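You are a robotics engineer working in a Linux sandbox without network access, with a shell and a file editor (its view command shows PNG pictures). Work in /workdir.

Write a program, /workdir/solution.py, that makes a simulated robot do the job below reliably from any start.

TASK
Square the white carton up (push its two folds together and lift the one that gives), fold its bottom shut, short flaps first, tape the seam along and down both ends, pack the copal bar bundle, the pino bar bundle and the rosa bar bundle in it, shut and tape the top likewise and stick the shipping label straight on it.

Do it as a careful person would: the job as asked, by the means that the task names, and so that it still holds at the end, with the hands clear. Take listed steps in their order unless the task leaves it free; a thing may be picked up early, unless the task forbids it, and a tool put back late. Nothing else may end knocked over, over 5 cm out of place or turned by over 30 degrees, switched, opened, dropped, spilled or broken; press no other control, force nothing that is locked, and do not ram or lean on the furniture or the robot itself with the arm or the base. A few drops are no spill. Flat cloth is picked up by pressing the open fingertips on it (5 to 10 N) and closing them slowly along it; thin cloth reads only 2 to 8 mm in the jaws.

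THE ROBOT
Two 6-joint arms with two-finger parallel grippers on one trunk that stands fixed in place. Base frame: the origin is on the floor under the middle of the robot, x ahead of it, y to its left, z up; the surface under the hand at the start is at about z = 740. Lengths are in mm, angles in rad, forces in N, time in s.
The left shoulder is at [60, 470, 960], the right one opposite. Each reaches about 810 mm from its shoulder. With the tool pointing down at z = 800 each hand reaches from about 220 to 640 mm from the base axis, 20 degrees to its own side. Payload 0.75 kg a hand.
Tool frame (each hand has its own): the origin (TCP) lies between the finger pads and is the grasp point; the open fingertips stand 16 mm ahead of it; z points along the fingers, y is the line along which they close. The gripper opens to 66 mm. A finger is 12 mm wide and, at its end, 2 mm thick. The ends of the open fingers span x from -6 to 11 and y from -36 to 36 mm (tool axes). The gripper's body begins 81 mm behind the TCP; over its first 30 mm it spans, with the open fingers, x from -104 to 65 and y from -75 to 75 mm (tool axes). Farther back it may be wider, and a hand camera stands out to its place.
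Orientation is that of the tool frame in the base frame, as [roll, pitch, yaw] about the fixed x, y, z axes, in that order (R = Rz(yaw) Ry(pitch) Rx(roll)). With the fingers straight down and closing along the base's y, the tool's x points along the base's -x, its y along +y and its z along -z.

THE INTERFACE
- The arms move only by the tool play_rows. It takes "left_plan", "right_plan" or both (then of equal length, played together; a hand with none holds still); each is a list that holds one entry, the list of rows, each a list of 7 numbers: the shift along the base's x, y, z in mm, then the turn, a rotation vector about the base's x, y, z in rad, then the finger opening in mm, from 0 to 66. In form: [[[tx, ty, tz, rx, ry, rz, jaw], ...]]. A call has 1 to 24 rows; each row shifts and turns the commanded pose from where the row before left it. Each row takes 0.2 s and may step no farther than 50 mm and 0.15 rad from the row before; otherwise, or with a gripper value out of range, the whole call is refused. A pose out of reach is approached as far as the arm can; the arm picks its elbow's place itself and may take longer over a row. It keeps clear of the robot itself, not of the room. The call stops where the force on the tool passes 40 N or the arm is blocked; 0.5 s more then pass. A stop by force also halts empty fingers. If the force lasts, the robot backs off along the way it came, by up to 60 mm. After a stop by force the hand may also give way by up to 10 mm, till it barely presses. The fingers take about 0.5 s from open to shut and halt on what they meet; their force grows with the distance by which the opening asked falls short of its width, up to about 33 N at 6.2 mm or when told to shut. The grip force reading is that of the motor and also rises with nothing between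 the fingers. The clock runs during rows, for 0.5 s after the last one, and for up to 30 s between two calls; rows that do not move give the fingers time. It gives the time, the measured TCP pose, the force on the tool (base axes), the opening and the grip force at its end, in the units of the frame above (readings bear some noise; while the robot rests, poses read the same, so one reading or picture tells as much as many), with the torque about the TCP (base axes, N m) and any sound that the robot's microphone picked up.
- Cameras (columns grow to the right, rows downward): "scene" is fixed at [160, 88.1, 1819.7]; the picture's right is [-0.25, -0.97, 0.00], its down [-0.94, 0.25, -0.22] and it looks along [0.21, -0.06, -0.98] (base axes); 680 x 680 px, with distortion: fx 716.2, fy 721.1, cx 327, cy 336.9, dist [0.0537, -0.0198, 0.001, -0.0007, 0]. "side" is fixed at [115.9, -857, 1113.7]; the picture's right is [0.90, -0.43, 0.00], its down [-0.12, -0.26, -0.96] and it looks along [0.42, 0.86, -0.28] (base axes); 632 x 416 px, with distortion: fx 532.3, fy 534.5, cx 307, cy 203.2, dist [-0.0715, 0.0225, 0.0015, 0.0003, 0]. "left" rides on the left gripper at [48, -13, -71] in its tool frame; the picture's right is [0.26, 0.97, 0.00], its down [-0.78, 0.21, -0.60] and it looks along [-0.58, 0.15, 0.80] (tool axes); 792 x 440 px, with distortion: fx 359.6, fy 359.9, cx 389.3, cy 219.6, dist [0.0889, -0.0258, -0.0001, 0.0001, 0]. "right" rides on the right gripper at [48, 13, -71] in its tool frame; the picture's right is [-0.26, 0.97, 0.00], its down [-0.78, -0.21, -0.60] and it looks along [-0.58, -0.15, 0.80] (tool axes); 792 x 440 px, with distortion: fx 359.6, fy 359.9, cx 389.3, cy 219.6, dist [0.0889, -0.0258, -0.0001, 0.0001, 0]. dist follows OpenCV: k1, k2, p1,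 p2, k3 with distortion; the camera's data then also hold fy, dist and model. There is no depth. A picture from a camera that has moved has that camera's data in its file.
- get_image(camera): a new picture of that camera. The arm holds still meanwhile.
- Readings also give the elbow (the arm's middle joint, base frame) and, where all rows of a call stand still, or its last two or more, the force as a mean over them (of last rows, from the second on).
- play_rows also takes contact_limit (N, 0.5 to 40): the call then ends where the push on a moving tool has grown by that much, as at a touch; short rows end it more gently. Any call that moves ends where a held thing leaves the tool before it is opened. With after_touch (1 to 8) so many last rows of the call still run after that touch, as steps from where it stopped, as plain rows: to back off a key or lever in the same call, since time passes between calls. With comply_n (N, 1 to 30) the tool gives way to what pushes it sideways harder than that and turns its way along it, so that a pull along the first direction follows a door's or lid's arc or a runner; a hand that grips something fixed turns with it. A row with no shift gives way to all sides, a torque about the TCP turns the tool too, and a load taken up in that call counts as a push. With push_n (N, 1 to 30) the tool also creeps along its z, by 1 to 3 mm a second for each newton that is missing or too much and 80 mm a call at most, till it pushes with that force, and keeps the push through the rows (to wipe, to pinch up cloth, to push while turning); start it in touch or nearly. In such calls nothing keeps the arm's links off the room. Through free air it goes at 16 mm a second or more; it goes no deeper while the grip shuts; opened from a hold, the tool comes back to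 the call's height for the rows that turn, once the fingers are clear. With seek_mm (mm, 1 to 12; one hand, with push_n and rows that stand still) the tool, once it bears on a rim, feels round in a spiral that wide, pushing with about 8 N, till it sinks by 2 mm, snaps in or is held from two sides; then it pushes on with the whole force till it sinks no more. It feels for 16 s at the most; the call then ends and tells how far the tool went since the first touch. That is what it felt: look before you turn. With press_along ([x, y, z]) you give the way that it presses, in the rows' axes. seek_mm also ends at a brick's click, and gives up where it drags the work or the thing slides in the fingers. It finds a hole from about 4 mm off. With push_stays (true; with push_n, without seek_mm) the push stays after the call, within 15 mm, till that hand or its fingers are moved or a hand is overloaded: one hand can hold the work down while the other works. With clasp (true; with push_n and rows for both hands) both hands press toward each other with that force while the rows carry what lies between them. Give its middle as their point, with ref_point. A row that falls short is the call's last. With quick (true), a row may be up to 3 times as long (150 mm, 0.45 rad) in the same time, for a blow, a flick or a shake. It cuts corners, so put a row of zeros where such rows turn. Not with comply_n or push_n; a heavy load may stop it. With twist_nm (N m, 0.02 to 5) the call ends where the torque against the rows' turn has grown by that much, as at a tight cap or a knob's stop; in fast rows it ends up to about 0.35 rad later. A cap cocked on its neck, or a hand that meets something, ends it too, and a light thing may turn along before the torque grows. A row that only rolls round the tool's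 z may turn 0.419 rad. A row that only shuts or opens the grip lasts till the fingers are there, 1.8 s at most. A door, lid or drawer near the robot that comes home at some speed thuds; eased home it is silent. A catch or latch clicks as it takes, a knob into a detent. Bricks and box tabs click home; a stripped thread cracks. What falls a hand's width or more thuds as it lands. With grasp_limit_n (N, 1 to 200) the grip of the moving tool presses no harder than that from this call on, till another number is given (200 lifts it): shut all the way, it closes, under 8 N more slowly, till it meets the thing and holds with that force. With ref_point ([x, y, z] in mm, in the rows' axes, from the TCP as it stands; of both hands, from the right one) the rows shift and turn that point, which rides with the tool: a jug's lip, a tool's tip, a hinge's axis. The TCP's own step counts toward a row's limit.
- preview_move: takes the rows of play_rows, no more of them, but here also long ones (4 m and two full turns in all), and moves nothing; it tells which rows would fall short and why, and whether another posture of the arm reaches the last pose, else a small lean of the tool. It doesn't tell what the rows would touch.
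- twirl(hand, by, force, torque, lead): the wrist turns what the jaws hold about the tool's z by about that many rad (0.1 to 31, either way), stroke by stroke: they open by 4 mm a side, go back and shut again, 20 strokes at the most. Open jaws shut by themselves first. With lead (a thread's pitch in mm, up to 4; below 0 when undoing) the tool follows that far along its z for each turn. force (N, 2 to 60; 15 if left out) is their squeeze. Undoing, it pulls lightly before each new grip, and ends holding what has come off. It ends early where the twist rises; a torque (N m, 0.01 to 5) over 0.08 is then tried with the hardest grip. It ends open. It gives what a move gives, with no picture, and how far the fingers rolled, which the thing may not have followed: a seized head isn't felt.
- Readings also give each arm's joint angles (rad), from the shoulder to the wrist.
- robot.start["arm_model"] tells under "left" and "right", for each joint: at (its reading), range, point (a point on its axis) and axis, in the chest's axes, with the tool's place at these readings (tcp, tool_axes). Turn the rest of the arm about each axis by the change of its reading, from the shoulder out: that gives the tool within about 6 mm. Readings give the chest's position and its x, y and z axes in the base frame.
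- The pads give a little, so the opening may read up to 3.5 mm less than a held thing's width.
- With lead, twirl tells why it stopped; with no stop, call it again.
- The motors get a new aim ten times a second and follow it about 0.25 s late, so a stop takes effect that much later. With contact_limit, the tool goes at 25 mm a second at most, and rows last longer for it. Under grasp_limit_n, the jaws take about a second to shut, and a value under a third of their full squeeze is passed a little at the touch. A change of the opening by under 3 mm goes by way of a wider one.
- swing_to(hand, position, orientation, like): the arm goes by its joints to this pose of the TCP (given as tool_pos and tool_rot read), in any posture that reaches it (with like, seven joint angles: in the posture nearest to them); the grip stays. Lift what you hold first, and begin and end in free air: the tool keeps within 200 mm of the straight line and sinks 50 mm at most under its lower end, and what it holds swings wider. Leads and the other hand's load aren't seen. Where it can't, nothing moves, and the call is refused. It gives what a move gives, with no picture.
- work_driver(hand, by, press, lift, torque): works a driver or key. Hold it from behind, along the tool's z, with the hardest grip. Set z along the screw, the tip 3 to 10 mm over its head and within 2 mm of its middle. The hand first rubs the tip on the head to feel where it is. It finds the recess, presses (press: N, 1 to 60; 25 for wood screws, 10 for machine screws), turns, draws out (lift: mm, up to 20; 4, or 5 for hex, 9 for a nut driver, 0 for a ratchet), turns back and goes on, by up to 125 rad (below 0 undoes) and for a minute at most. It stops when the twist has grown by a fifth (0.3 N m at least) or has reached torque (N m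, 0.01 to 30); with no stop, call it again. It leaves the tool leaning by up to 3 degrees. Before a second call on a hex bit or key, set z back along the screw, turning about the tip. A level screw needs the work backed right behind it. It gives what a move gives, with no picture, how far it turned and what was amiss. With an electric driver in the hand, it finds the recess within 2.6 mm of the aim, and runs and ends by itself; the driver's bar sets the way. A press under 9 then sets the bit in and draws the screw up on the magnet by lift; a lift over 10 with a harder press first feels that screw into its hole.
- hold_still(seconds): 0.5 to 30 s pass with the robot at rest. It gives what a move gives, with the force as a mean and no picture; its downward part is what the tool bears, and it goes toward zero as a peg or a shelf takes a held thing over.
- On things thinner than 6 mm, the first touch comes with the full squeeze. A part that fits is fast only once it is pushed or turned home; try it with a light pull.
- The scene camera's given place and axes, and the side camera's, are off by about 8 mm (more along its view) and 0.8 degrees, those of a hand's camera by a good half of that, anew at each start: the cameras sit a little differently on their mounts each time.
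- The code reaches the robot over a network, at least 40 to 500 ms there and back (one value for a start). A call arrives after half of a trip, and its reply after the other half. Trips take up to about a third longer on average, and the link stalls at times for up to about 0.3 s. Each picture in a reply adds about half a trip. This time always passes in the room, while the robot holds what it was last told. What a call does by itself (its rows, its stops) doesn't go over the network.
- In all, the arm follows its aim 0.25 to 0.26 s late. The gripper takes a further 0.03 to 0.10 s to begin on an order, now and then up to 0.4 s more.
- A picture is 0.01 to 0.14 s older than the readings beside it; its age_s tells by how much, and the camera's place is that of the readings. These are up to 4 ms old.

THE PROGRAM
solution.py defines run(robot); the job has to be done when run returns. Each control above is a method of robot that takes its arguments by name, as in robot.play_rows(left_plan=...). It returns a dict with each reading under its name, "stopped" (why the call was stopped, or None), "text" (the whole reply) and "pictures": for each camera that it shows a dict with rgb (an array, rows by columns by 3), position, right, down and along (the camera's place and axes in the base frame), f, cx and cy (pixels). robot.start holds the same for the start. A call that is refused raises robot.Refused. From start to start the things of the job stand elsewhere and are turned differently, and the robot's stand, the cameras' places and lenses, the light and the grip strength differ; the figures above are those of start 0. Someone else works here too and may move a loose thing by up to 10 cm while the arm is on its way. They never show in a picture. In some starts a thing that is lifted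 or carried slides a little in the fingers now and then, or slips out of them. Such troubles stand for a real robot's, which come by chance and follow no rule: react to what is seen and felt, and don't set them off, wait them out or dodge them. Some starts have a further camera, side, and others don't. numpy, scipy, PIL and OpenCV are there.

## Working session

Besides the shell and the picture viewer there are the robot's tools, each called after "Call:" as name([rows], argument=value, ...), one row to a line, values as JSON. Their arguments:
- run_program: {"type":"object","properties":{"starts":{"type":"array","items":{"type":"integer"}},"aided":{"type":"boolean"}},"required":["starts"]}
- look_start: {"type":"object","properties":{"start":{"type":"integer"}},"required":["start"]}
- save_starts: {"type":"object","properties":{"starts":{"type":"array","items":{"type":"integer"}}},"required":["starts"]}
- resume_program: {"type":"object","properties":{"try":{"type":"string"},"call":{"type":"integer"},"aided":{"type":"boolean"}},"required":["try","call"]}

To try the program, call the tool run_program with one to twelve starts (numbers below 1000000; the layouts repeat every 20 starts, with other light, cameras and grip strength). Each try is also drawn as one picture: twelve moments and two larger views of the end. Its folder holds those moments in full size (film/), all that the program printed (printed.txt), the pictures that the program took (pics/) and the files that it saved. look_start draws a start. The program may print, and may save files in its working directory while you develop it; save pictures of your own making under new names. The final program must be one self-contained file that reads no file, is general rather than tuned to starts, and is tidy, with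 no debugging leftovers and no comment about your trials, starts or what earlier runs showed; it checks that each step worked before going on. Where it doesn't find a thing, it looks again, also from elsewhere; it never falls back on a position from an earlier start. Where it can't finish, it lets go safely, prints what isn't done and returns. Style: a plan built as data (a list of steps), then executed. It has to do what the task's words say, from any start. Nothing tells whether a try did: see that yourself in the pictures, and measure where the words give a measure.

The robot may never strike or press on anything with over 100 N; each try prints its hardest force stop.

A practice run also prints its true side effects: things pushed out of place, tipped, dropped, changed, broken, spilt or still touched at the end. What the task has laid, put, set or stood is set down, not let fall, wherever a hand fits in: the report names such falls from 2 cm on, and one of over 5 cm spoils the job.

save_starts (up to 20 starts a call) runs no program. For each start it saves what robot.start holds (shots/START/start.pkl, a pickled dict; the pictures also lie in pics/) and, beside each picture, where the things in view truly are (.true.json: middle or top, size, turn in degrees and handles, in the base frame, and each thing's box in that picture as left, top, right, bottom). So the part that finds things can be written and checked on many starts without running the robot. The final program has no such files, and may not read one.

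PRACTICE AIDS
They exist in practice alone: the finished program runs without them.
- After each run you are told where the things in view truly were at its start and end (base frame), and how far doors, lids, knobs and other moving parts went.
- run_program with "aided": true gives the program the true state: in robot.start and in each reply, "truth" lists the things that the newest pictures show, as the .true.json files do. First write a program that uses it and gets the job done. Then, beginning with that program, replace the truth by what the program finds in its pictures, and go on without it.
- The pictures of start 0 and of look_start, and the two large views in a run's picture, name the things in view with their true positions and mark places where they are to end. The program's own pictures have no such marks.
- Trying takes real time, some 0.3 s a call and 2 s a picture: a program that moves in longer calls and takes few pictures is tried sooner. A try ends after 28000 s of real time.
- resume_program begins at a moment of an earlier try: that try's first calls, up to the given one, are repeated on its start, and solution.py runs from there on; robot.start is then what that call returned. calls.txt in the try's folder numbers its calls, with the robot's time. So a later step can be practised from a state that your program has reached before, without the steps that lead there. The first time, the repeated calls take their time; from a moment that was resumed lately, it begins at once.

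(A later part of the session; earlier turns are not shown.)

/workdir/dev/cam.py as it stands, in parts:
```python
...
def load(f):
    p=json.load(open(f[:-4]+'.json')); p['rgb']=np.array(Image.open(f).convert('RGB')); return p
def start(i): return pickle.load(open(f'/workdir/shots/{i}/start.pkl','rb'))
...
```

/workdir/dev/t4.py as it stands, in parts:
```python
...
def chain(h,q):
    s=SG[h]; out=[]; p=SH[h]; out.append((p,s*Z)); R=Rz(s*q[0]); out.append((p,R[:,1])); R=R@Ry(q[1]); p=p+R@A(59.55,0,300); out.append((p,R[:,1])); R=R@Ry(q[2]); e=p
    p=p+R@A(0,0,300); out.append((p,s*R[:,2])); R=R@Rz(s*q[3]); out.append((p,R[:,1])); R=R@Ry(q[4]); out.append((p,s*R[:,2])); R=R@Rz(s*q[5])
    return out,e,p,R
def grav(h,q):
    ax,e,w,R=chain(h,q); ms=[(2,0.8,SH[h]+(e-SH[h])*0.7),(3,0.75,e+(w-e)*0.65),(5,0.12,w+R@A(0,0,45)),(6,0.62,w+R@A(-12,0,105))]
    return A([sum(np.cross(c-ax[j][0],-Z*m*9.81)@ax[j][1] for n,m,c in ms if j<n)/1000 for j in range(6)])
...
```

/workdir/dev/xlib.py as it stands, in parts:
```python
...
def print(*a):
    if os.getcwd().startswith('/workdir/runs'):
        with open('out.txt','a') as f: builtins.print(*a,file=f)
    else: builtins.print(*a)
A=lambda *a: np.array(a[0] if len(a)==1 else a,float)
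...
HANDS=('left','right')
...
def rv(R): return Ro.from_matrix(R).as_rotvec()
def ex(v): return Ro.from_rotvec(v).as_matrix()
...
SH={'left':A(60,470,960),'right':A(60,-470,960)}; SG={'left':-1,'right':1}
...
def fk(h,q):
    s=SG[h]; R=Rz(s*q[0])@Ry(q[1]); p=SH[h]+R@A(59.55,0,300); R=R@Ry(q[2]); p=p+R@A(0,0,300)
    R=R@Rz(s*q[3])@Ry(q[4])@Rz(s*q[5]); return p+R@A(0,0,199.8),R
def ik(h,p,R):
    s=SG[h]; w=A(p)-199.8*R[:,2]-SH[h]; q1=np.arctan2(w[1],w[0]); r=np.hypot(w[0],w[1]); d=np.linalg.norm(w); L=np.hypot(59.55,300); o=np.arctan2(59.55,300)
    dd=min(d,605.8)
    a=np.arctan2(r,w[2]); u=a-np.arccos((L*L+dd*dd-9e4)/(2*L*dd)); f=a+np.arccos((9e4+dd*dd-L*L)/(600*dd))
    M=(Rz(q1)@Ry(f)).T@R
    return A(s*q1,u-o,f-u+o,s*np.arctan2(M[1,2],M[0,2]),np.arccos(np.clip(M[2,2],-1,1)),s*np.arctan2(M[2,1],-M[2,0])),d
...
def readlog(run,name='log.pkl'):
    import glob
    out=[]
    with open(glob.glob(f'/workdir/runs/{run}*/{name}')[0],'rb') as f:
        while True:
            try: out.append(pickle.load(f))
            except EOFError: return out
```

```bash
cd /workdir/dev; cat > ba2.py <<'E'
from t4 import *
from scipy.optimize import least_squares
np.set_printoptions(precision=1)
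for run in sys.argv[1:]:
  B=pickle.load(open(f'/tmp/ba_{run}.pkl','rb')); V=B['V']
  idx=[i for i,p in enumerate(V) if p['cam'] in HANDS]
  for i in idx:
    p=V[i]; h=p['cam']; tp,tR=p['info']['pose'][h]; p['q']=ik(h,tp,tR)[0]; p['mp']=tR.T@(A(p['position'])-tp); p['mR']=tR.T@p['R']; p['G']=grav(h,p['q'])
  for use in (('off','mount'),('off','mount','flex'),('off','mount','flex','sgn'),('off','mount','flex','sgn','base')):
    S=dict(off=[40]*6,mount=[4,4,4,9,9,9],flex=[0,5,5,30,30,0],sgn=[0,0,0,10,10,10],base=[3,3,3,10,10,10])
    sig=np.r_[[20]*3,[50]*3,30,np.concatenate([S[k] for k in use]*2)]
    def res(z,show=0):
        x=z*sig; out=[]; M={h:dict(zip(use,m)) for h,m in zip(HANDS,x[7:].reshape(2,-1,6))}; tips=[]
        for i in idx:
            p=V[i]; h=p['cam']; m=M[h]; g=lambda k:m.get(k,np.zeros(6))
            tp,tR=fk(h,p['q']+(g('off')+g('flex')*p['G']+g('sgn')*np.tanh(p['G']/0.03))/1000); b=g('base'); Rb=ex(b[3:]/1000); tp=SH[h]+b[:3]+Rb@(tp-SH[h]); tR=Rb@tR
            tips.append(tp-p['info']['pose'][h][0])
            c=tp+tR@(p['mp']+g('mount')[:3]); R=tR@ex(g('mount')[3:]/1000)@p['mR']
            Rg=ex(x[3:6]/1000); o=A(400,0,900); C=o+x[:3]+(1+x[6]/1000)*Rg@(B['C'][i]-o)
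            out.append(np.r_[c-C,rv(R@(Rg@B['R'][i]).T)*1000])
        out=A(out)
        if show: return out,M,x[:7],A(tips)
        return np.r_[(out/[1,1,1,3,3,3]).ravel(),z]
    z=least_squares(res,np.zeros(len(sig)),loss='soft_l1',f_scale=2).x; o,M,gg,tips=res(z,1)
    print(run,use,'rms',o.std(0),'gauge',gg)
    if len(use)>=3:
      for h in HANDS: print('  ',h,M[h])
  print('tip err L',tips[::2].mean(0),tips[::2].std(0),'R',tips[1::2].mean(0),tips[1::2].std(0))
E
python3 ba2.py 019_start2 019_start12 | sed 's/array//g'
```

```text
019_start2 ('off', 'mount') rms [0.2 0.2 0.3 1.1 0.9 0.5] gauge [ 3.  -4.3 -1.4 -5.8 -5.2 -9.1  7.5]
019_start2 ('off', 'mount', 'flex') rms [0.2 0.2 0.3 0.8 0.7 0.4] gauge [ 2.9 -3.9 -1.4 -5.7 -4.8 -8.4  8. ]
   left {'off': ([ 12.8,  -2.6,   7.2, -11.6, -18.2, -30.6]), 'mount': ([-1.9,  5.4,  3.5, -2.1,  2.6,  0.6]), 'flex': ([-0. ,  0.1, -1.7,  4.2,  1.6,  0. ])}
   right {'off': ([-23.8,   2.2,   1.1,  40.1,  37.3, -45.4]), 'mount': ([ -2.1,   0.7,  -2.6,   0.7, -10.2,  -2.3]), 'flex': ([ 0. , -0.2,  0.1, -8.5, -3.4,  0. ])}
019_start2 ('off', 'mount', 'flex', 'sgn') rms [0.2 0.2 0.3 0.7 0.6 0.4] gauge [ 2.8 -3.9 -1.6 -5.4 -4.6 -8.5  7.9]
   left {'off': ([ 13. ,  -2.6,   7.1, -11.6, -18.3, -30.4]), 'mount': ([-1.9,  5.4,  3.6, -2.3,  2.7,  0.6]), 'flex': ([ 0. ,  0.2, -1.6,  6.2,  1. ,  0. ]), 'sgn': ([ 0. , -0. , -0. , -0.7,  0.2,  0. ])}
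   right {'off': ([-23.9,   2. ,   2.7,  40.1,  36.7, -45.4]), 'mount': ([ -2.1,   0.7,  -2.5,   0.5, -10.4,  -2.3]), 'flex': ([ 0. , -0.1, -0.1, -6.4, -4.1, -0. ]), 'sgn': ([-0. ,  0. ,  0. , -0.9,  0.2, -0.9])}
019_start2 ('off', 'mount', 'flex', 'sgn', 'base') rms [0.2 0.2 0.2 0.3 0.5 0.3] gauge [ 2.6 -4.3 -2.4 -6.1 -2.5 -9.5  8.2]
   left {'off': ([ 12.6,  -2.7,   1.7, -13.3, -18.4, -31.1]), 'mount': ([-1.9,  5.4,  3.5, -2.6,  2.5,  0.5]), 'flex': ([-0. ,  0.1, -0.5,  3.1,  0.5, -0. ]), 'sgn': ([-0. ,  0. , -0. , -0.4,  0.2, -0.2]), 'base': ([-0.3, -0. , -0.1, -0.4,  5.4, -0.8])}
   right {'off': ([-23.4,   5.4,   8.6,  41.9,  34.9, -45.4]), 'mount': ([-2.1,  0.7, -2.4, -0.8, -9. , -2.3]), 'flex': ([-0. ,  0. , -0.9, -1.1, -2. ,  0. ]), 'sgn': ([-0. ,  0. ,  0. , -0.6,  0.5, -0.4]), 'base': ([ 0.3,  0.1,  0.2,  2. , -5.4, -1.4])}
tip err L [-1.1 -3.4 -1.5] [1.1 1.6 2.1] R [-3.5 -3.1  1.9] [2.  1.8 3.4]
019_start12 ('off', 'mount') rms [0.3 0.2 0.4 0.7 0.6 0.6] gauge [ 1.6  1.6  3.3 -0.   0.9 -3.6 -1.4]
019_start12 ('off', 'mount', 'flex') rms [0.2 0.2 0.3 0.5 0.5 0.5] gauge [ 1.5  1.7  3.6  0.   0.4 -3.4 -1. ]
   left {'off': ([ 13.9,   3.7,  -1.6, -47.4,  -7.5,  25.3]), 'mount': ([ 0.5,  2.5, -3.5, -1.3,  1.6, -1.8]), 'flex': ([-0. ,  0.2, -0.6, -0.3,  2.4, -0. ])}
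   right {'off': ([-15.5,  -0.6,   4.9,  50.8, -29.6,   5.8]), 'mount': ([ 2.2,  1.5, -7.2,  0.6, -0.9,  0.1]), 'flex': ([ 0. ,  0.2, -0.9, -5.4, -0.8,  0. ])}
019_start12 ('off', 'mount', 'flex', 'sgn') rms [0.2 0.2 0.3 0.5 0.5 0.5] gauge [ 1.6  1.7  3.6  0.   0.4 -3.4 -0.9]
   left {'off': ([ 13.8,   3.8,  -1.9, -47.4,  -7.4,  25.1]), 'mount': ([ 0.5,  2.5, -3.5, -1.3,  1.6, -1.8]), 'flex': ([ 0. ,  0.2, -0.6, -0.4,  2.4, -0. ]), 'sgn': ([-0. ,  0. , -0. ,  0.1, -0. ,  0.3])}
   right {'off': ([-15.5,  -0.7,   4.5,  50.7, -29.4,   5.6]), 'mount': ([ 2.2,  1.5, -7.2,  0.6, -0.9,  0.1]), 'flex': ([ 0. ,  0.2, -0.9, -5.4, -0.2,  0. ]), 'sgn': ([ 0. ,  0. , -0. ,  0. , -0.2,  0.4])}
019_start12 ('off', 'mount', 'flex', 'sgn', 'base') rms [0.2 0.2 0.3 0.4 0.5 0.5] gauge [ 1.6  1.7  2.5  0.1  2.2 -3.1 -0.1]
   left {'off': ([ 13. ,   5.6,  -2.9, -47.9,  -8. ,  25.5]), 'mount': ([ 0.5,  2.4, -3.4, -1.4,  1.7, -1.8]), 'flex': ([ 0. ,  0.2, -0.4,  0.4,  3.9,  0. ]), 'sgn': ([ 0. ,  0. ,  0. ,  0.1, -0. ,  0.3]), 'base': ([-0.2,  0.2, -0.1, -1.3,  1.2, -0.8])}
   right {'off': ([-14.6,   2. ,   3.3,  50.3, -30.6,   5.4]), 'mount': ([ 2.2,  1.5, -6.9,  0.7, -0.8,  0.1]), 'flex': ([ 0. ,  0.3, -0.3, -2.3,  1. ,  0. ]), 'sgn': ([-0. ,  0. ,  0. ,  0.1, -0.1,  0.2]), 'base': ([ 0.1, -0.2,  0.1,  2.5, -1.1, -0.9])}
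tip err L [-0.5  1.  -5.3] [2.  1.7 3.2] R [5.7 2.4 2.6] [2.4 3.4 1.8]
```

```bash
cd /workdir/dev
cat > t6.py <<'E'
from t4 import *
from scipy.optimize import least_squares
def jac(h,q):
    ax,e,w,R=chain(h,q); p=w+R@A(0,0,199.8)
    return A([np.r_[np.cross(a,p-o)/1000,a] for o,a in ax]).T
for run in sys.argv[1:]:
  for h in HANDS:
    L=[e for e in readlog(run)]
    q=A([ik(h,A(e['r'][h+'_tool_pos']),Ro.from_euler('xyz',e['r'][h+'_tool_rot']).as_matrix())[0] for e in L]); G=A([grav(h,x) for x in q])
    tau=A([jac(h,x).T@np.r_[e['r'][h+'_wrist_force'],e['r'][h+'_ft_torque']] for x,e in zip(q,L)])
    def res(x,show=False):
        qc=A([ik(h,e['cmd'][h][0]+x[:3],e['cmd'][h][1]@ex(x[3:6]/1000))[0] for e in L])
        out=(q-qc)*1000-x[6:12]*tau-x[12:18]*G
        return (out,(q-qc)*1000) if show else np.r_[out.ravel(),0.05*x[:6],0.02*x[12:]]
    x=least_squares(res,np.zeros(18),loss='soft_l1',f_scale=2).x
    o,d=res(x,1)
    print(run,h,'dp',x[:3],'dr',x[3:6],'\n compl',x[6:12],'\n sag',x[12:],'\n rms',o.std(0),'|tau|',np.median(np.abs(tau),0),'mean',tau.mean(0))
print(np.c_[d,tau][:14].round(1))
E
python3 t6.py 019_start2 019_start12
```

```text
019_start2 left dp [ 1.61 -1.13  6.22] dr [  7.5  -15.37  -2.63] 
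 compl [ 1.47 28.47  9.36 -8.32 -6.49 10.72] 
 sag [-0.    1.11  2.64 21.09  7.36  3.02] 
 rms [ 4.58 17.11  7.02  7.04  8.07  7.21] |tau| [0.35 0.26 0.97 0.19 0.55 0.02] mean [-0.    0.26  0.14 -0.    0.03 -0.01]
019_start2 right dp [1.25 0.39 8.52] dr [-19.69 -12.49   3.51] 
 compl [ 1.45 24.83  8.12 -1.71 -7.25 -0.25] 
 sag [  0.     1.57   2.74  18.56  10.44 -45.97] 
 rms [ 3.81 15.22  5.41  4.73  6.5   6.  ] |tau| [0.22 0.23 0.89 0.1  0.46 0.02] mean [ 0.06  0.05 -0.05  0.02 -0.06 -0.  ]
019_start12 left dp [ 1.14 -0.37 12.33] dr [ 22.17 -14.33  -0.27] 
 compl [  3.44  26.93  10.6   -8.15  -0.47 -33.23] 
 sag [-0.    2.45  2.56 10.61 11.   26.82] 
 rms [ 3.69 15.48  6.61  5.54  5.96  7.42] |tau| [0.32 0.31 0.78 0.18 0.51 0.02] mean [-0.06  0.16 -0.03 -0.04 -0.08 -0.  ]
019_start12 right dp [1.72 1.03 6.37] dr [ -9.2  -15.29  -2.28] 
 compl [-6.79 13.66  8.9   0.77 -0.94 77.77] 
 sag [ 0.   -0.55  4.55 25.62 12.63 76.8 ] 
 rms [ 5.79 13.42  5.22  6.41  5.68  8.84] |tau| [0.18 0.27 0.75 0.1  0.43 0.02] mean [-0.01  0.08  0.01 -0.02 -0.02  0.01]
[[ -5.9  -1.6   3.1  -5.3  -2.    2.5  -0.4  -0.4  -0.5  -0.1  -0.    0. ]
 [ -6.  -12.4  15.1   2.4  -1.7   1.1  -0.1  -0.5  -0.5   0.   -0.1   0. ]
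 [ -6.  -11.   15.    3.1  -0.2   1.3  -0.3  -0.4  -0.2  -0.1   0.1   0. ]
 [  0.9  23.6  12.1   2.7   0.8   3.4  -0.3   0.5  -0.2  -0.1  -0.3   0. ]
 [  4.6  10.2  -0.1 -22.8  13.8  14.    0.1   0.1  -0.4   0.1  -0.1  -0. ]
 [  9.3   7.9  14.3 -16.3   1.6  27.4  -0.    0.7   0.6  -0.1  -0.   -0. ]
 [ -1.9 -12.9  24.7  -2.9   5.5  12.8   0.1   0.3   0.8  -0.1   0.4   0. ]
 [  4.9  -9.4   9.5  -3.6 -10.3   1.7   0.1  -0.3  -0.2   0.1   0.   -0. ]
 [  3.5  20.6  14.7 -12.9  -4.9   2.3  -0.    0.8   0.9  -0.5  -0.2  -0. ]
 [ -9.2  12.1  22.2   8.5  -6.8  -0.3  -0.1   0.4   0.2  -0.   -0.2   0. ]
 [  2.9 -15.   23.4 -12.1   5.6   0.7   0.3   0.2   0.7  -0.2   0.4  -0. ]
 [  6.2  24.8   5.   -3.4   1.3  13.4  -0.5   0.1  -1.1   0.2  -0.7   0.1]
 [  4.6  22.5   7.2  -5.5  -0.7  13.4  -0.4   0.3  -0.8   0.1  -0.7   0. ]
 [ -6.8  -8.1  13.6   3.    1.7   3.4  -0.1  -0.6  -0.9   0.1  -0.3   0.1]]
```

```bash
mkdir -p /workdir/dev/src; cd /workdir/dev/src; cat > 00_head.py <<'E'
"""Erect, pack, seal and label a folding carton with two arms.

Lengths are in mm and poses are (position, rotation matrix) in the base frame.
The job is the list of steps PLAN at the end of the file; run() executes it.
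"""
import itertools

import cv2
import numpy as np
from scipy import ndimage
from scipy.optimize import least_squares
from scipy.spatial.transform import Rotation

X, Y, Z = np.eye(3)
TABLE = 740.0


class Trouble(Exception):
    """A step did not have its effect."""


# ---------------------------------------------------------------- geometry

def vec(*a):
    return np.array(a[0] if len(a) == 1 else a, float)


def norm(v):
    return np.linalg.norm(v, axis=-1)


def unit(v):
    return vec(v) / norm(v)[..., None]


def sin(deg):
    return np.sin(np.radians(deg))


def cos(deg):
    return np.cos(np.radians(deg))


def heading(deg):
    return vec(cos(deg), sin(deg), 0)


def yaw_of(v):
    return float(np.degrees(np.arctan2(v[1], v[0])))


def wrap(deg, period=360):
    return (deg + period / 2) % period - period / 2


def spin(rotvec):
    return Rotation.from_rotvec(rotvec).as_matrix()


def rotvec(R):
    return Rotation.from_matrix(R).as_rotvec()


def turn(axis, deg):
    return spin(unit(axis) * np.radians(deg))


def frame(z, x):
    """The rotation with this z axis whose x axis lies nearest to x."""
    z = unit(z)
    x = unit(vec(x) - z * (z @ x))
    return np.stack([x, np.cross(z, x), z], 1)


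def about_y(a):
    return vec([np.cos(a), 0, np.sin(a)], [0, 1, 0], [-np.sin(a), 0, np.cos(a)])


def about_z(a):
    return vec([np.cos(a), -np.sin(a), 0], [np.sin(a), np.cos(a), 0], [0, 0, 1])


E
cat > 10_arm.py <<'E'
# ---------------------------------------------------------------- arms

UPPER_ARM = vec(59.55, 0, 300)
FOREARM = 300.0
HAND = 199.8
TIP = 16.0
REACH = 598.0
JOINT_MIN = vec(-3.0, -1.7, 0.06, -3.0, 0.12, -3.02)
JOINT_MAX = vec(3.0, 1.19, 3.05, 3.0, 2.16, 3.02)
FRICTION = vec(3, 17, 8, 4, 6, 4.5) / 1000      # rad by which a joint stops short of its aim
SAG = vec(0, 3.2, 1.8, 12, 6, 0) / 1000         # rad per N m of the arm's own weight


class Arm:
    """Kinematics of one arm, with the joint offsets found by calibration."""

    def __init__(self, name, side):
        self.name = name
        self.side = side
        self.shoulder = vec(60, 470 * side, 960)
        self.offsets = np.zeros(6)   # true joint angles minus their readings
        self.read = None             # joint readings
        self.aim = None              # pose that the robot is being told
        self.goal = None             # true pose that the hand is meant to have
        self.lead = np.zeros(6)      # way in which each joint last moved
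        self.trim = np.zeros(6)
        self.jaw = 66.0

    def chain(self, q):
        """A point and the direction of each joint axis, and the tool pose."""
        s = -self.side
        upper = about_z(s * q[0]) @ about_y(q[1])
        elbow = self.shoulder + upper @ UPPER_ARM
        fore = upper @ about_y(q[2]) @ about_z(s * q[3])
        wrist = elbow + FOREARM * fore[:, 2]
        R = fore @ about_y(q[4]) @ about_z(s * q[5])
        points = vec(self.shoulder, self.shoulder, elbow, wrist, wrist, wrist)
        axes = vec(s * Z, upper[:, 1], upper[:, 1], s * fore[:, 2], fore[:, 1], s * R[:, 2])
        return points, axes, (wrist + HAND * R[:, 2], R)

    def fk(self, q):
        return self.chain(q)[2]

    def ik(self, p, R):
        s = -self.side
        w = p - HAND * R[:, 2] - self.shoulder
        upper, d = norm(UPPER_ARM), np.clip(norm(w), 50, 605)
        pan, dip = np.arctan2(w[1], w[0]), np.arctan2(norm(w[:2]), w[2])
        lift = dip - np.arccos((upper**2 + d**2 - FOREARM**2) / (2 * upper * d))
        lift -= np.arctan2(UPPER_ARM[0], UPPER_ARM[2])
        fore = dip + np.arccos((FOREARM**2 + d**2 - upper**2) / (2 * FOREARM * d))
        M = (about_z(pan) @ about_y(fore)).T @ R
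        return vec(s * pan, lift, fore - lift, s * np.arctan2(M[1, 2], M[0, 2]),
                   np.arccos(np.clip(M[2, 2], -1, 1)), s * np.arctan2(M[2, 1], -M[2, 0]))

    def slack(self, p, R):
        """How far a pose lies inside the arm's range, roughly in mm."""
        q = self.ik(p, R) - self.offsets
        stretch = norm(p - HAND * R[:, 2] - self.shoulder)
        return min(REACH - stretch, 300 * np.minimum(q - JOINT_MIN, JOINT_MAX - q).min())

    def weight(self, q):
        """Torque of the arm's own weight on each joint."""
        points, axes, (_, R) = self.chain(q)
        shoulder, elbow, wrist = points[1:4]
        links = ((2, 7.8, 0.3 * shoulder + 0.7 * elbow), (3, 7.4, 0.35 * elbow + 0.65 * wrist),
                 (6, 7.3, wrist + R @ vec(-10, 0, 95)))
        return sum((np.cross(at - points, -Z * newtons) * axes).sum(1) * (np.arange(6) < carriers)
                   for carriers, newtons, at in links) / 1000

    @property
    def pose(self):
        return self.fk(self.read + self.offsets)

    @property
    def tip(self):
        p, R = self.pose
        return p + TIP * R[:, 2]

    def aim_for(self, p, R):
        """Take on a new goal; give the aim that makes up for friction and sag."""
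        q = self.ik(p, R)
        self.lead = np.clip(self.lead + (q - self.ik(*self.goal)) / 0.0015, -1, 1)
        self.goal = p, R
        return self.fk(q - self.offsets + self.trim + FRICTION * self.lead - SAG * self.weight(q))


E
cat > 20_cam.py <<'E'
# ---------------------------------------------------------------- cameras

class View:
    """A picture and the place from which it was taken."""

    def __init__(self, name, picture, arm):
        self.name, self.arm = name, arm
        self.rgb = np.ascontiguousarray(picture["rgb"], np.uint8)
        self.K = vec([picture["f"], 0, picture["cx"]],
                     [0, picture.get("fy", picture["f"]), picture["cy"]], [0, 0, 1])
        self.dist = vec(picture.get("dist", [0] * 5))
        self.p = vec(picture["position"])
        self.R = frame(picture["along"], picture["right"])
        self.mount = self.p, self.R
        if arm:
            self.read = arm.read
            p, R = arm.fk(arm.read)
            self.mount = R.T @ (self.p - p), R.T @ self.R

    def correct(self, error):
        """Apply the camera's mounting error and its arm's joint offsets."""
        self.p, self.R = self.mount[0] + error[:3], spin(error[3:]) @ self.mount[1]
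        if self.arm:
            p, R = self.arm.fk(self.read + self.arm.offsets)
            self.p, self.R = p + R @ self.p, R @ self.R
        return self

    def bearings(self, pixels):
        n = cv2.undistortPoints(vec(pixels).reshape(-1, 1, 2), self.K, self.dist)[:, 0]
        return unit(np.c_[n, np.ones(len(n))])

    def project(self, points):
        c = (points - self.p) @ self.R
        depth = np.maximum(c[..., 2], 1e-3)
        x, y = c[..., 0] / depth, c[..., 1] / depth
        k1, k2, p1, p2, k3 = self.dist
        r2 = np.minimum(x * x + y * y, 2.5)
        s = 1 + r2 * (k1 + r2 * (k2 + r2 * k3)) + 2 * np.clip(p1 * y + p2 * x, -0.1, 0.1)
        return np.stack([x * s + p2 * r2, y * s + p1 * r2], -1) * self.K.diagonal()[:2] + self.K[:2, 2]


def features(view):
    grey = cv2.cvtColor(view.rgb, cv2.COLOR_RGB2GRAY)
    grey = cv2.resize(grey, None, fx=2, fy=2, interpolation=cv2.INTER_CUBIC)
    keys, looks = cv2.SIFT_create(1500, contrastThreshold=0.015).detectAndCompute(grey, None)
    if len(keys) < 20:
        return None
    pixels = vec([k.pt for k in keys]) / 2 - 0.375
    return view.bearings(pixels), np.sqrt(looks / looks.sum(1, keepdims=True))


def shared_rays(a, b):
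    """Bearings of the features that two pictures have in common."""
    score = a[1] @ b[1].T
    best = score.argmax(1)
    second, first = np.partition(score, -2, axis=1)[:, -2:].T
    keep = (1 - first < 0.56 * (1 - second)) & (score.argmax(0)[best] == np.arange(len(best)))
    ra, rb = a[0][keep], b[0][best[keep]]
    if len(ra) < 15:
        return None
    _, agree = cv2.findEssentialMat(ra[:, :2] / ra[:, 2:], rb[:, :2] / rb[:, 2:], np.eye(3),
                                    cv2.RANSAC, 0.99, 1 / 400)
    if agree is None or np.count_nonzero(agree) < 14:
        return None
    pick = np.flatnonzero(agree)
    pick = pick[::len(pick) // 60 + 1]
    return ra[pick], rb[pick]


def fit_errors(views, arms):
    """Find the joint offsets and camera errors that make the rays of all views meet.

    Sets the arms' offsets; gives the errors by camera and the median miss in rad.
    """
    found = [features(v) for v in views]
    pairs = [(i, j, shared_rays(found[i], found[j]))
             for i, j in itertools.combinations(range(len(views)), 2) if found[i] and found[j]]
    pairs = [(np.full(len(r[0]), i), np.full(len(r[0]), j), *r) for i, j, r in pairs if r]
    if len(pairs) < len(views):
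        raise Trouble("the pictures have too little in common")
    i, j, ra, rb = (np.concatenate(column) for column in zip(*pairs))
    names = sorted({v.name for v in views})
    joint_spread = vec(20, 5, 5, 40, 40, 40) / 1000

    def errors(x):
        for arm, z in zip(arms, x.reshape(-1, 6)):
            arm.offsets = z * joint_spread
        on_hand = [arm.name for arm in arms]
        return {n: z * np.repeat([3, 0.006] if n in on_hand else [10, 0.012], 3)
                for n, z in zip(names, x.reshape(-1, 6)[len(arms):])}

    def misses(x):
        e = errors(x)
        p = vec([v.correct(e[v.name]).p for v in views])
        R = vec([v.R for v in views])
        a, b = np.einsum("nij,nj->ni", R[i], ra), np.einsum("nij,nj->ni", R[j], rb)
        na, nb = np.cross(p[j] - p[i], a), np.cross(p[j] - p[i], b)
        return (na * b).sum(1) / np.hypot(norm(na), norm(nb))

    x = np.zeros(6 * (len(arms) + len(names)))
    for scale in (0.06, 0.02, 0.008, 0.003, 0.0015, 0.001, 0.001, 0.001):
        r = misses(x)
        J = np.stack([(misses(x + 1e-4 * e) - r) / 1e-4 for e in np.eye(len(x))], 1)
        w = 0.1 / (scale**2 + r**2)
        x -= np.linalg.solve(J.T @ (J * w[:, None]) + np.eye(len(x)), J.T @ (r * w) + x)
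    return errors(x), float(np.median(np.abs(misses(x))))


E
cd ..; cat src/*.py > /tmp/lib.py; cat > t7.py <<'E'
import sys; sys.path.insert(0,'/tmp')
from lib import *
import pickle,time
np.set_printoptions(suppress=True,precision=1,linewidth=200)
for run in ('019_start2','019_start12'):
  B=pickle.load(open(f'/tmp/ba_{run}.pkl','rb')); arms={'left':Arm('left',1),'right':Arm('right',-1)}
  V=[]
  for p in B['V']:
    a=arms.get(p['cam'])
    if a: a.read=a.ik(*p['info']['pose'][a.name])
    V.append(View(p['cam'],p,a))
  for sel in (V,V[:16]+[V[32]],V[16:33],V[:12]+[V[32]],V[10:22]+[V[32]]):
    t=time.time(); e,m=fit_errors(sel,list(arms.values()))
    tips=[a.fk(a.ik(vec(400,y,760),frame(-Z-a.side*0.6*Y,-X))+a.offsets)[0]-[400,y,760] for a,y in zip(arms.values(),(0,-250))]
    print(run,len(sel),round(time.time()-t),round(m*1000,2),*[a.offsets*1000 for a in arms.values()],*tips,e['scene'][:3])
E
python3 t7.py
```

```text
019_start2 34 27 0.56 [ 15.7   1.5  -1.2 -13.8 -18.7 -30.7] [-26.3  -5.1   7.3  43.   37.6 -48.1] [-3.3 -5.2 -0.6] [ 0.1 -2.6  5. ] [-3.7 -0.2 22.9]
019_start2 17 8 0.49 [ 14.6   0.6  -1.8 -13.4 -18.  -30. ] [-25.2  -1.    2.   42.6  39.1 -47.9] [-2.7 -5.1  0.2] [ 1.  -1.6  4.5] [-2.3  0.1 23.1]
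019_start2 17 9 0.54 [ 15.9  -0.8  -0.5 -13.7 -18.8 -32.9] [-25.5  -5.8   6.9  43.3  39.4 -45.3] [-3.2 -5.5  0.6] [ 0.  -2.   5.5] [-3.  -0.9 22.6]
019_start2 13 6 0.49 [ 14.1   1.3  -1.1 -13.8 -17.6 -29.3] [-24.6  -2.7   3.4  42.6  38.3 -47.2] [-2.7 -4.6 -0.5] [ 0.8 -1.6  4.9] [-2.7  0.2 24.1]
019_start2 13 7 0.45 [ 15.4   0.9  -0.6 -13.2 -18.  -29.5] [-24.3  -0.5   2.6  43.8  38.5 -45.7] [-3.4 -5.1 -0.4] [ 0.7 -1.4  4.2] [-0.8 -0.6 21.1]
019_start12 34 22 0.44 [ 13.6   8.7  -7.  -47.4  -7.2  26.7] [-19.6  -0.7   3.2  50.3 -31.1   4.5] [-2.7 -1.2 -5.1] [11.3 -6.1  0.6] [ 1.2 -2.5 -4.6]
019_start12 17 6 0.38 [ 13.7   6.7  -4.4 -47.   -8.3  26.7] [-19.7   0.6   2.4  50.1 -31.    5. ] [-2.9 -1.  -4.7] [11.4 -6.1  0.2] [ 1.4 -2.4 -5.5]
019_start12 17 7 0.38 [ 13.    4.6  -4.8 -47.5  -7.   26.5] [-13.6  -1.8   1.5  50.9 -30.4   6.8] [-2.4 -1.1 -3.4] [10.9 -3.6  1.4] [ 0.3 -1.9 -0.7]
019_start12 13 5 0.34 [ 13.    4.4  -0.5 -46.9  -8.3  27.7] [-16.5   0.7   2.3  50.  -31.1   5.5] [-3.2 -0.1 -4.6] [10.8 -5.   0.2] [ 0.6 -1.3 -4.8]
019_start12 13 5 0.37 [ 13.5   3.8  -1.7 -48.5  -8.7  27.1] [-10.3   0.6   3.2  51.2 -32.4   4.6] [-2.9 -0.5 -3.9] [ 9.4 -3.  -0. ] [ 0.6 -0.8 -5. ]
```

```bash
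cd /workdir/dev; cat > t8.py <<'E'
import sys; sys.path.insert(0,'/tmp')
from lib import *
np.set_printoptions(suppress=True,precision=2,linewidth=200)
arms=[Arm('left',1),Arm('right',-1)]
def gaze(arm,p,target,roll):
    R=frame(target-p,-Z)@about_z(np.radians(roll))
    return R@frame(vec(-0.35,0.09*arm.side,0.93),X).T
T=vec(560,-110,780); rs=np.random.RandomState(0)
def cands():
    while True:
        c=(rs.choice(np.arange(260,461,20)),rs.choice(np.arange(120,481,20)),rs.choice(np.arange(920,1101,20)),rs.choice(np.arange(-180,180,10)))
        Q=[]
        for a in arms:
            p=vec(c[0],a.side*c[1]-40,c[2]); R=gaze(a,p,T,c[3]*a.side); q=a.ik(p,R); w=p-200*R[:,2]
            if a.slack(p,R)<25 or q[4]<0.45 or q[2]>2.6 or abs(q[3])>2.2 or (w[0]<230 and w[2]<980): break
            Q.append(q)
        else: yield c,vec(Q)
C=[c for c,_ in zip(cands(),range(300))]
pts=np.r_[np.c_[rs.uniform(350,520,10),rs.uniform(-300,100,10),np.full(10,750)],[(600+t*0.6,rs.uniform(-330,90),750+t) for t in rs.uniform(0,250,25)]]
sig=np.r_[np.tile(np.r_[vec(20,5,5,40,40,40)/1000,[3]*3,[.006]*3],2),[10]*3,[.012]*3]
def obs(x,P,Q):
    o=[]
    for k,a in enumerate(arms):
        e=(x*sig)[12*k:12*k+12]; p,R=a.fk(Q[k]+e[:6]); o.append(unit((P-p-R@(vec(48,-13*a.side,-71)+e[6:9]))@R@spin(e[9:])))
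    return np.concatenate(o).ravel()
def jac(f):
    x0=np.r_[np.zeros(30),pts.ravel()]; g=lambda x:f(x[:30],x[30:].reshape(-1,3)); r=g(x0); J=np.stack([(g(x0+1e-4*e)-r)/1e-4 for e in np.eye(len(x0))],1)/0.0015; return J.T@J
H=[jac(lambda x,P:obs(x,P,Q)) for c,Q in C]; H0=jac(lambda x,P:unit((P-[160,88,1820]-(x*sig)[24:27])@spin((x*sig)[27:])).ravel())+np.diag([1]*30+[1e-6]*len(pts)*3)
def tips(x): return np.concatenate([a.fk(a.ik(vec(xx,a.side*y,zz),frame(-Z-a.side*t*Y,-X))+(x*sig)[12*k:12*k+6])[0] for k,a in enumerate(arms) for xx,y,zz,t in((400,0,750,.7),(350,250,760,0),(400,-50,850,3))])
Jt=np.stack([(tips(1e-3*e)-tips(0*e))/1e-3 for e in np.eye(30)],1)
park=[a.ik(vec(330,a.side*500,1050),frame(-Z,-X)) for a in arms]
def cost(s):
    S=np.linalg.inv(H0+sum(H[i] for i in s))[:30,:30]; Q=vec([park]+[C[i][1] for i in s]+[park])
    e=np.sqrt(np.trace(Jt@S@Jt.T)/6); l=np.linalg.norm(np.diff(Q,axis=0),axis=2).max(1).sum(); return e+0.02*l,e,l
s=list(range(6)); b=cost(s)
for it in range(6000):
    t=list(s); t[rs.randint(6)]=rs.randint(300)
    if it%5==0: t=list(rs.permutation(s))
    c=cost(t)
    if c<b: b,s=c,t
print(b,park)
for i in s: print([int(v) for v in C[i][0]],*C[i][1])
E
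python3 t8.py
```

```text
(np.float64(0.5627912069984514), np.float64(0.3250470638527511), np.float64(11.887207157285015)) [array([-0.11, -0.29,  1.91, -0.  ,  1.52, -0.11]), array([-0.11, -0.29,  1.91,  0.  ,  1.52, -0.11])]
[460, 300, 920, -120] [ 0.03  0.6   1.9   1.55  1.49 -0.32] [-0.17  0.47  1.99  1.41  1.4  -0.25]
[280, 480, 940, -40] [-0.65 -0.01  2.47  0.9   1.51 -1.73] [-0.89  0.06  2.33  0.78  1.58 -1.71]
[260, 320, 1000, -10] [ 0.4  -0.65  2.56  0.82  0.74 -0.9 ] [ 0.02 -0.8   2.58  0.69  0.97 -0.85]
[260, 320, 1000, -10] [ 0.4  -0.65  2.56  0.82  0.74 -0.9 ] [ 0.02 -0.8   2.58  0.69  0.97 -0.85]
[260, 140, 1100, -170] [ 1.41 -0.24  2.14 -1.4   0.79 -1.62] [ 1.48 -0.3   2.14 -1.2   1.21 -1.61]
[460, 160, 1080, 30] [ 0.69  0.39  1.    0.07  1.41 -0.94] [ 0.63  0.42  0.92 -0.09  1.73 -0.61]
```

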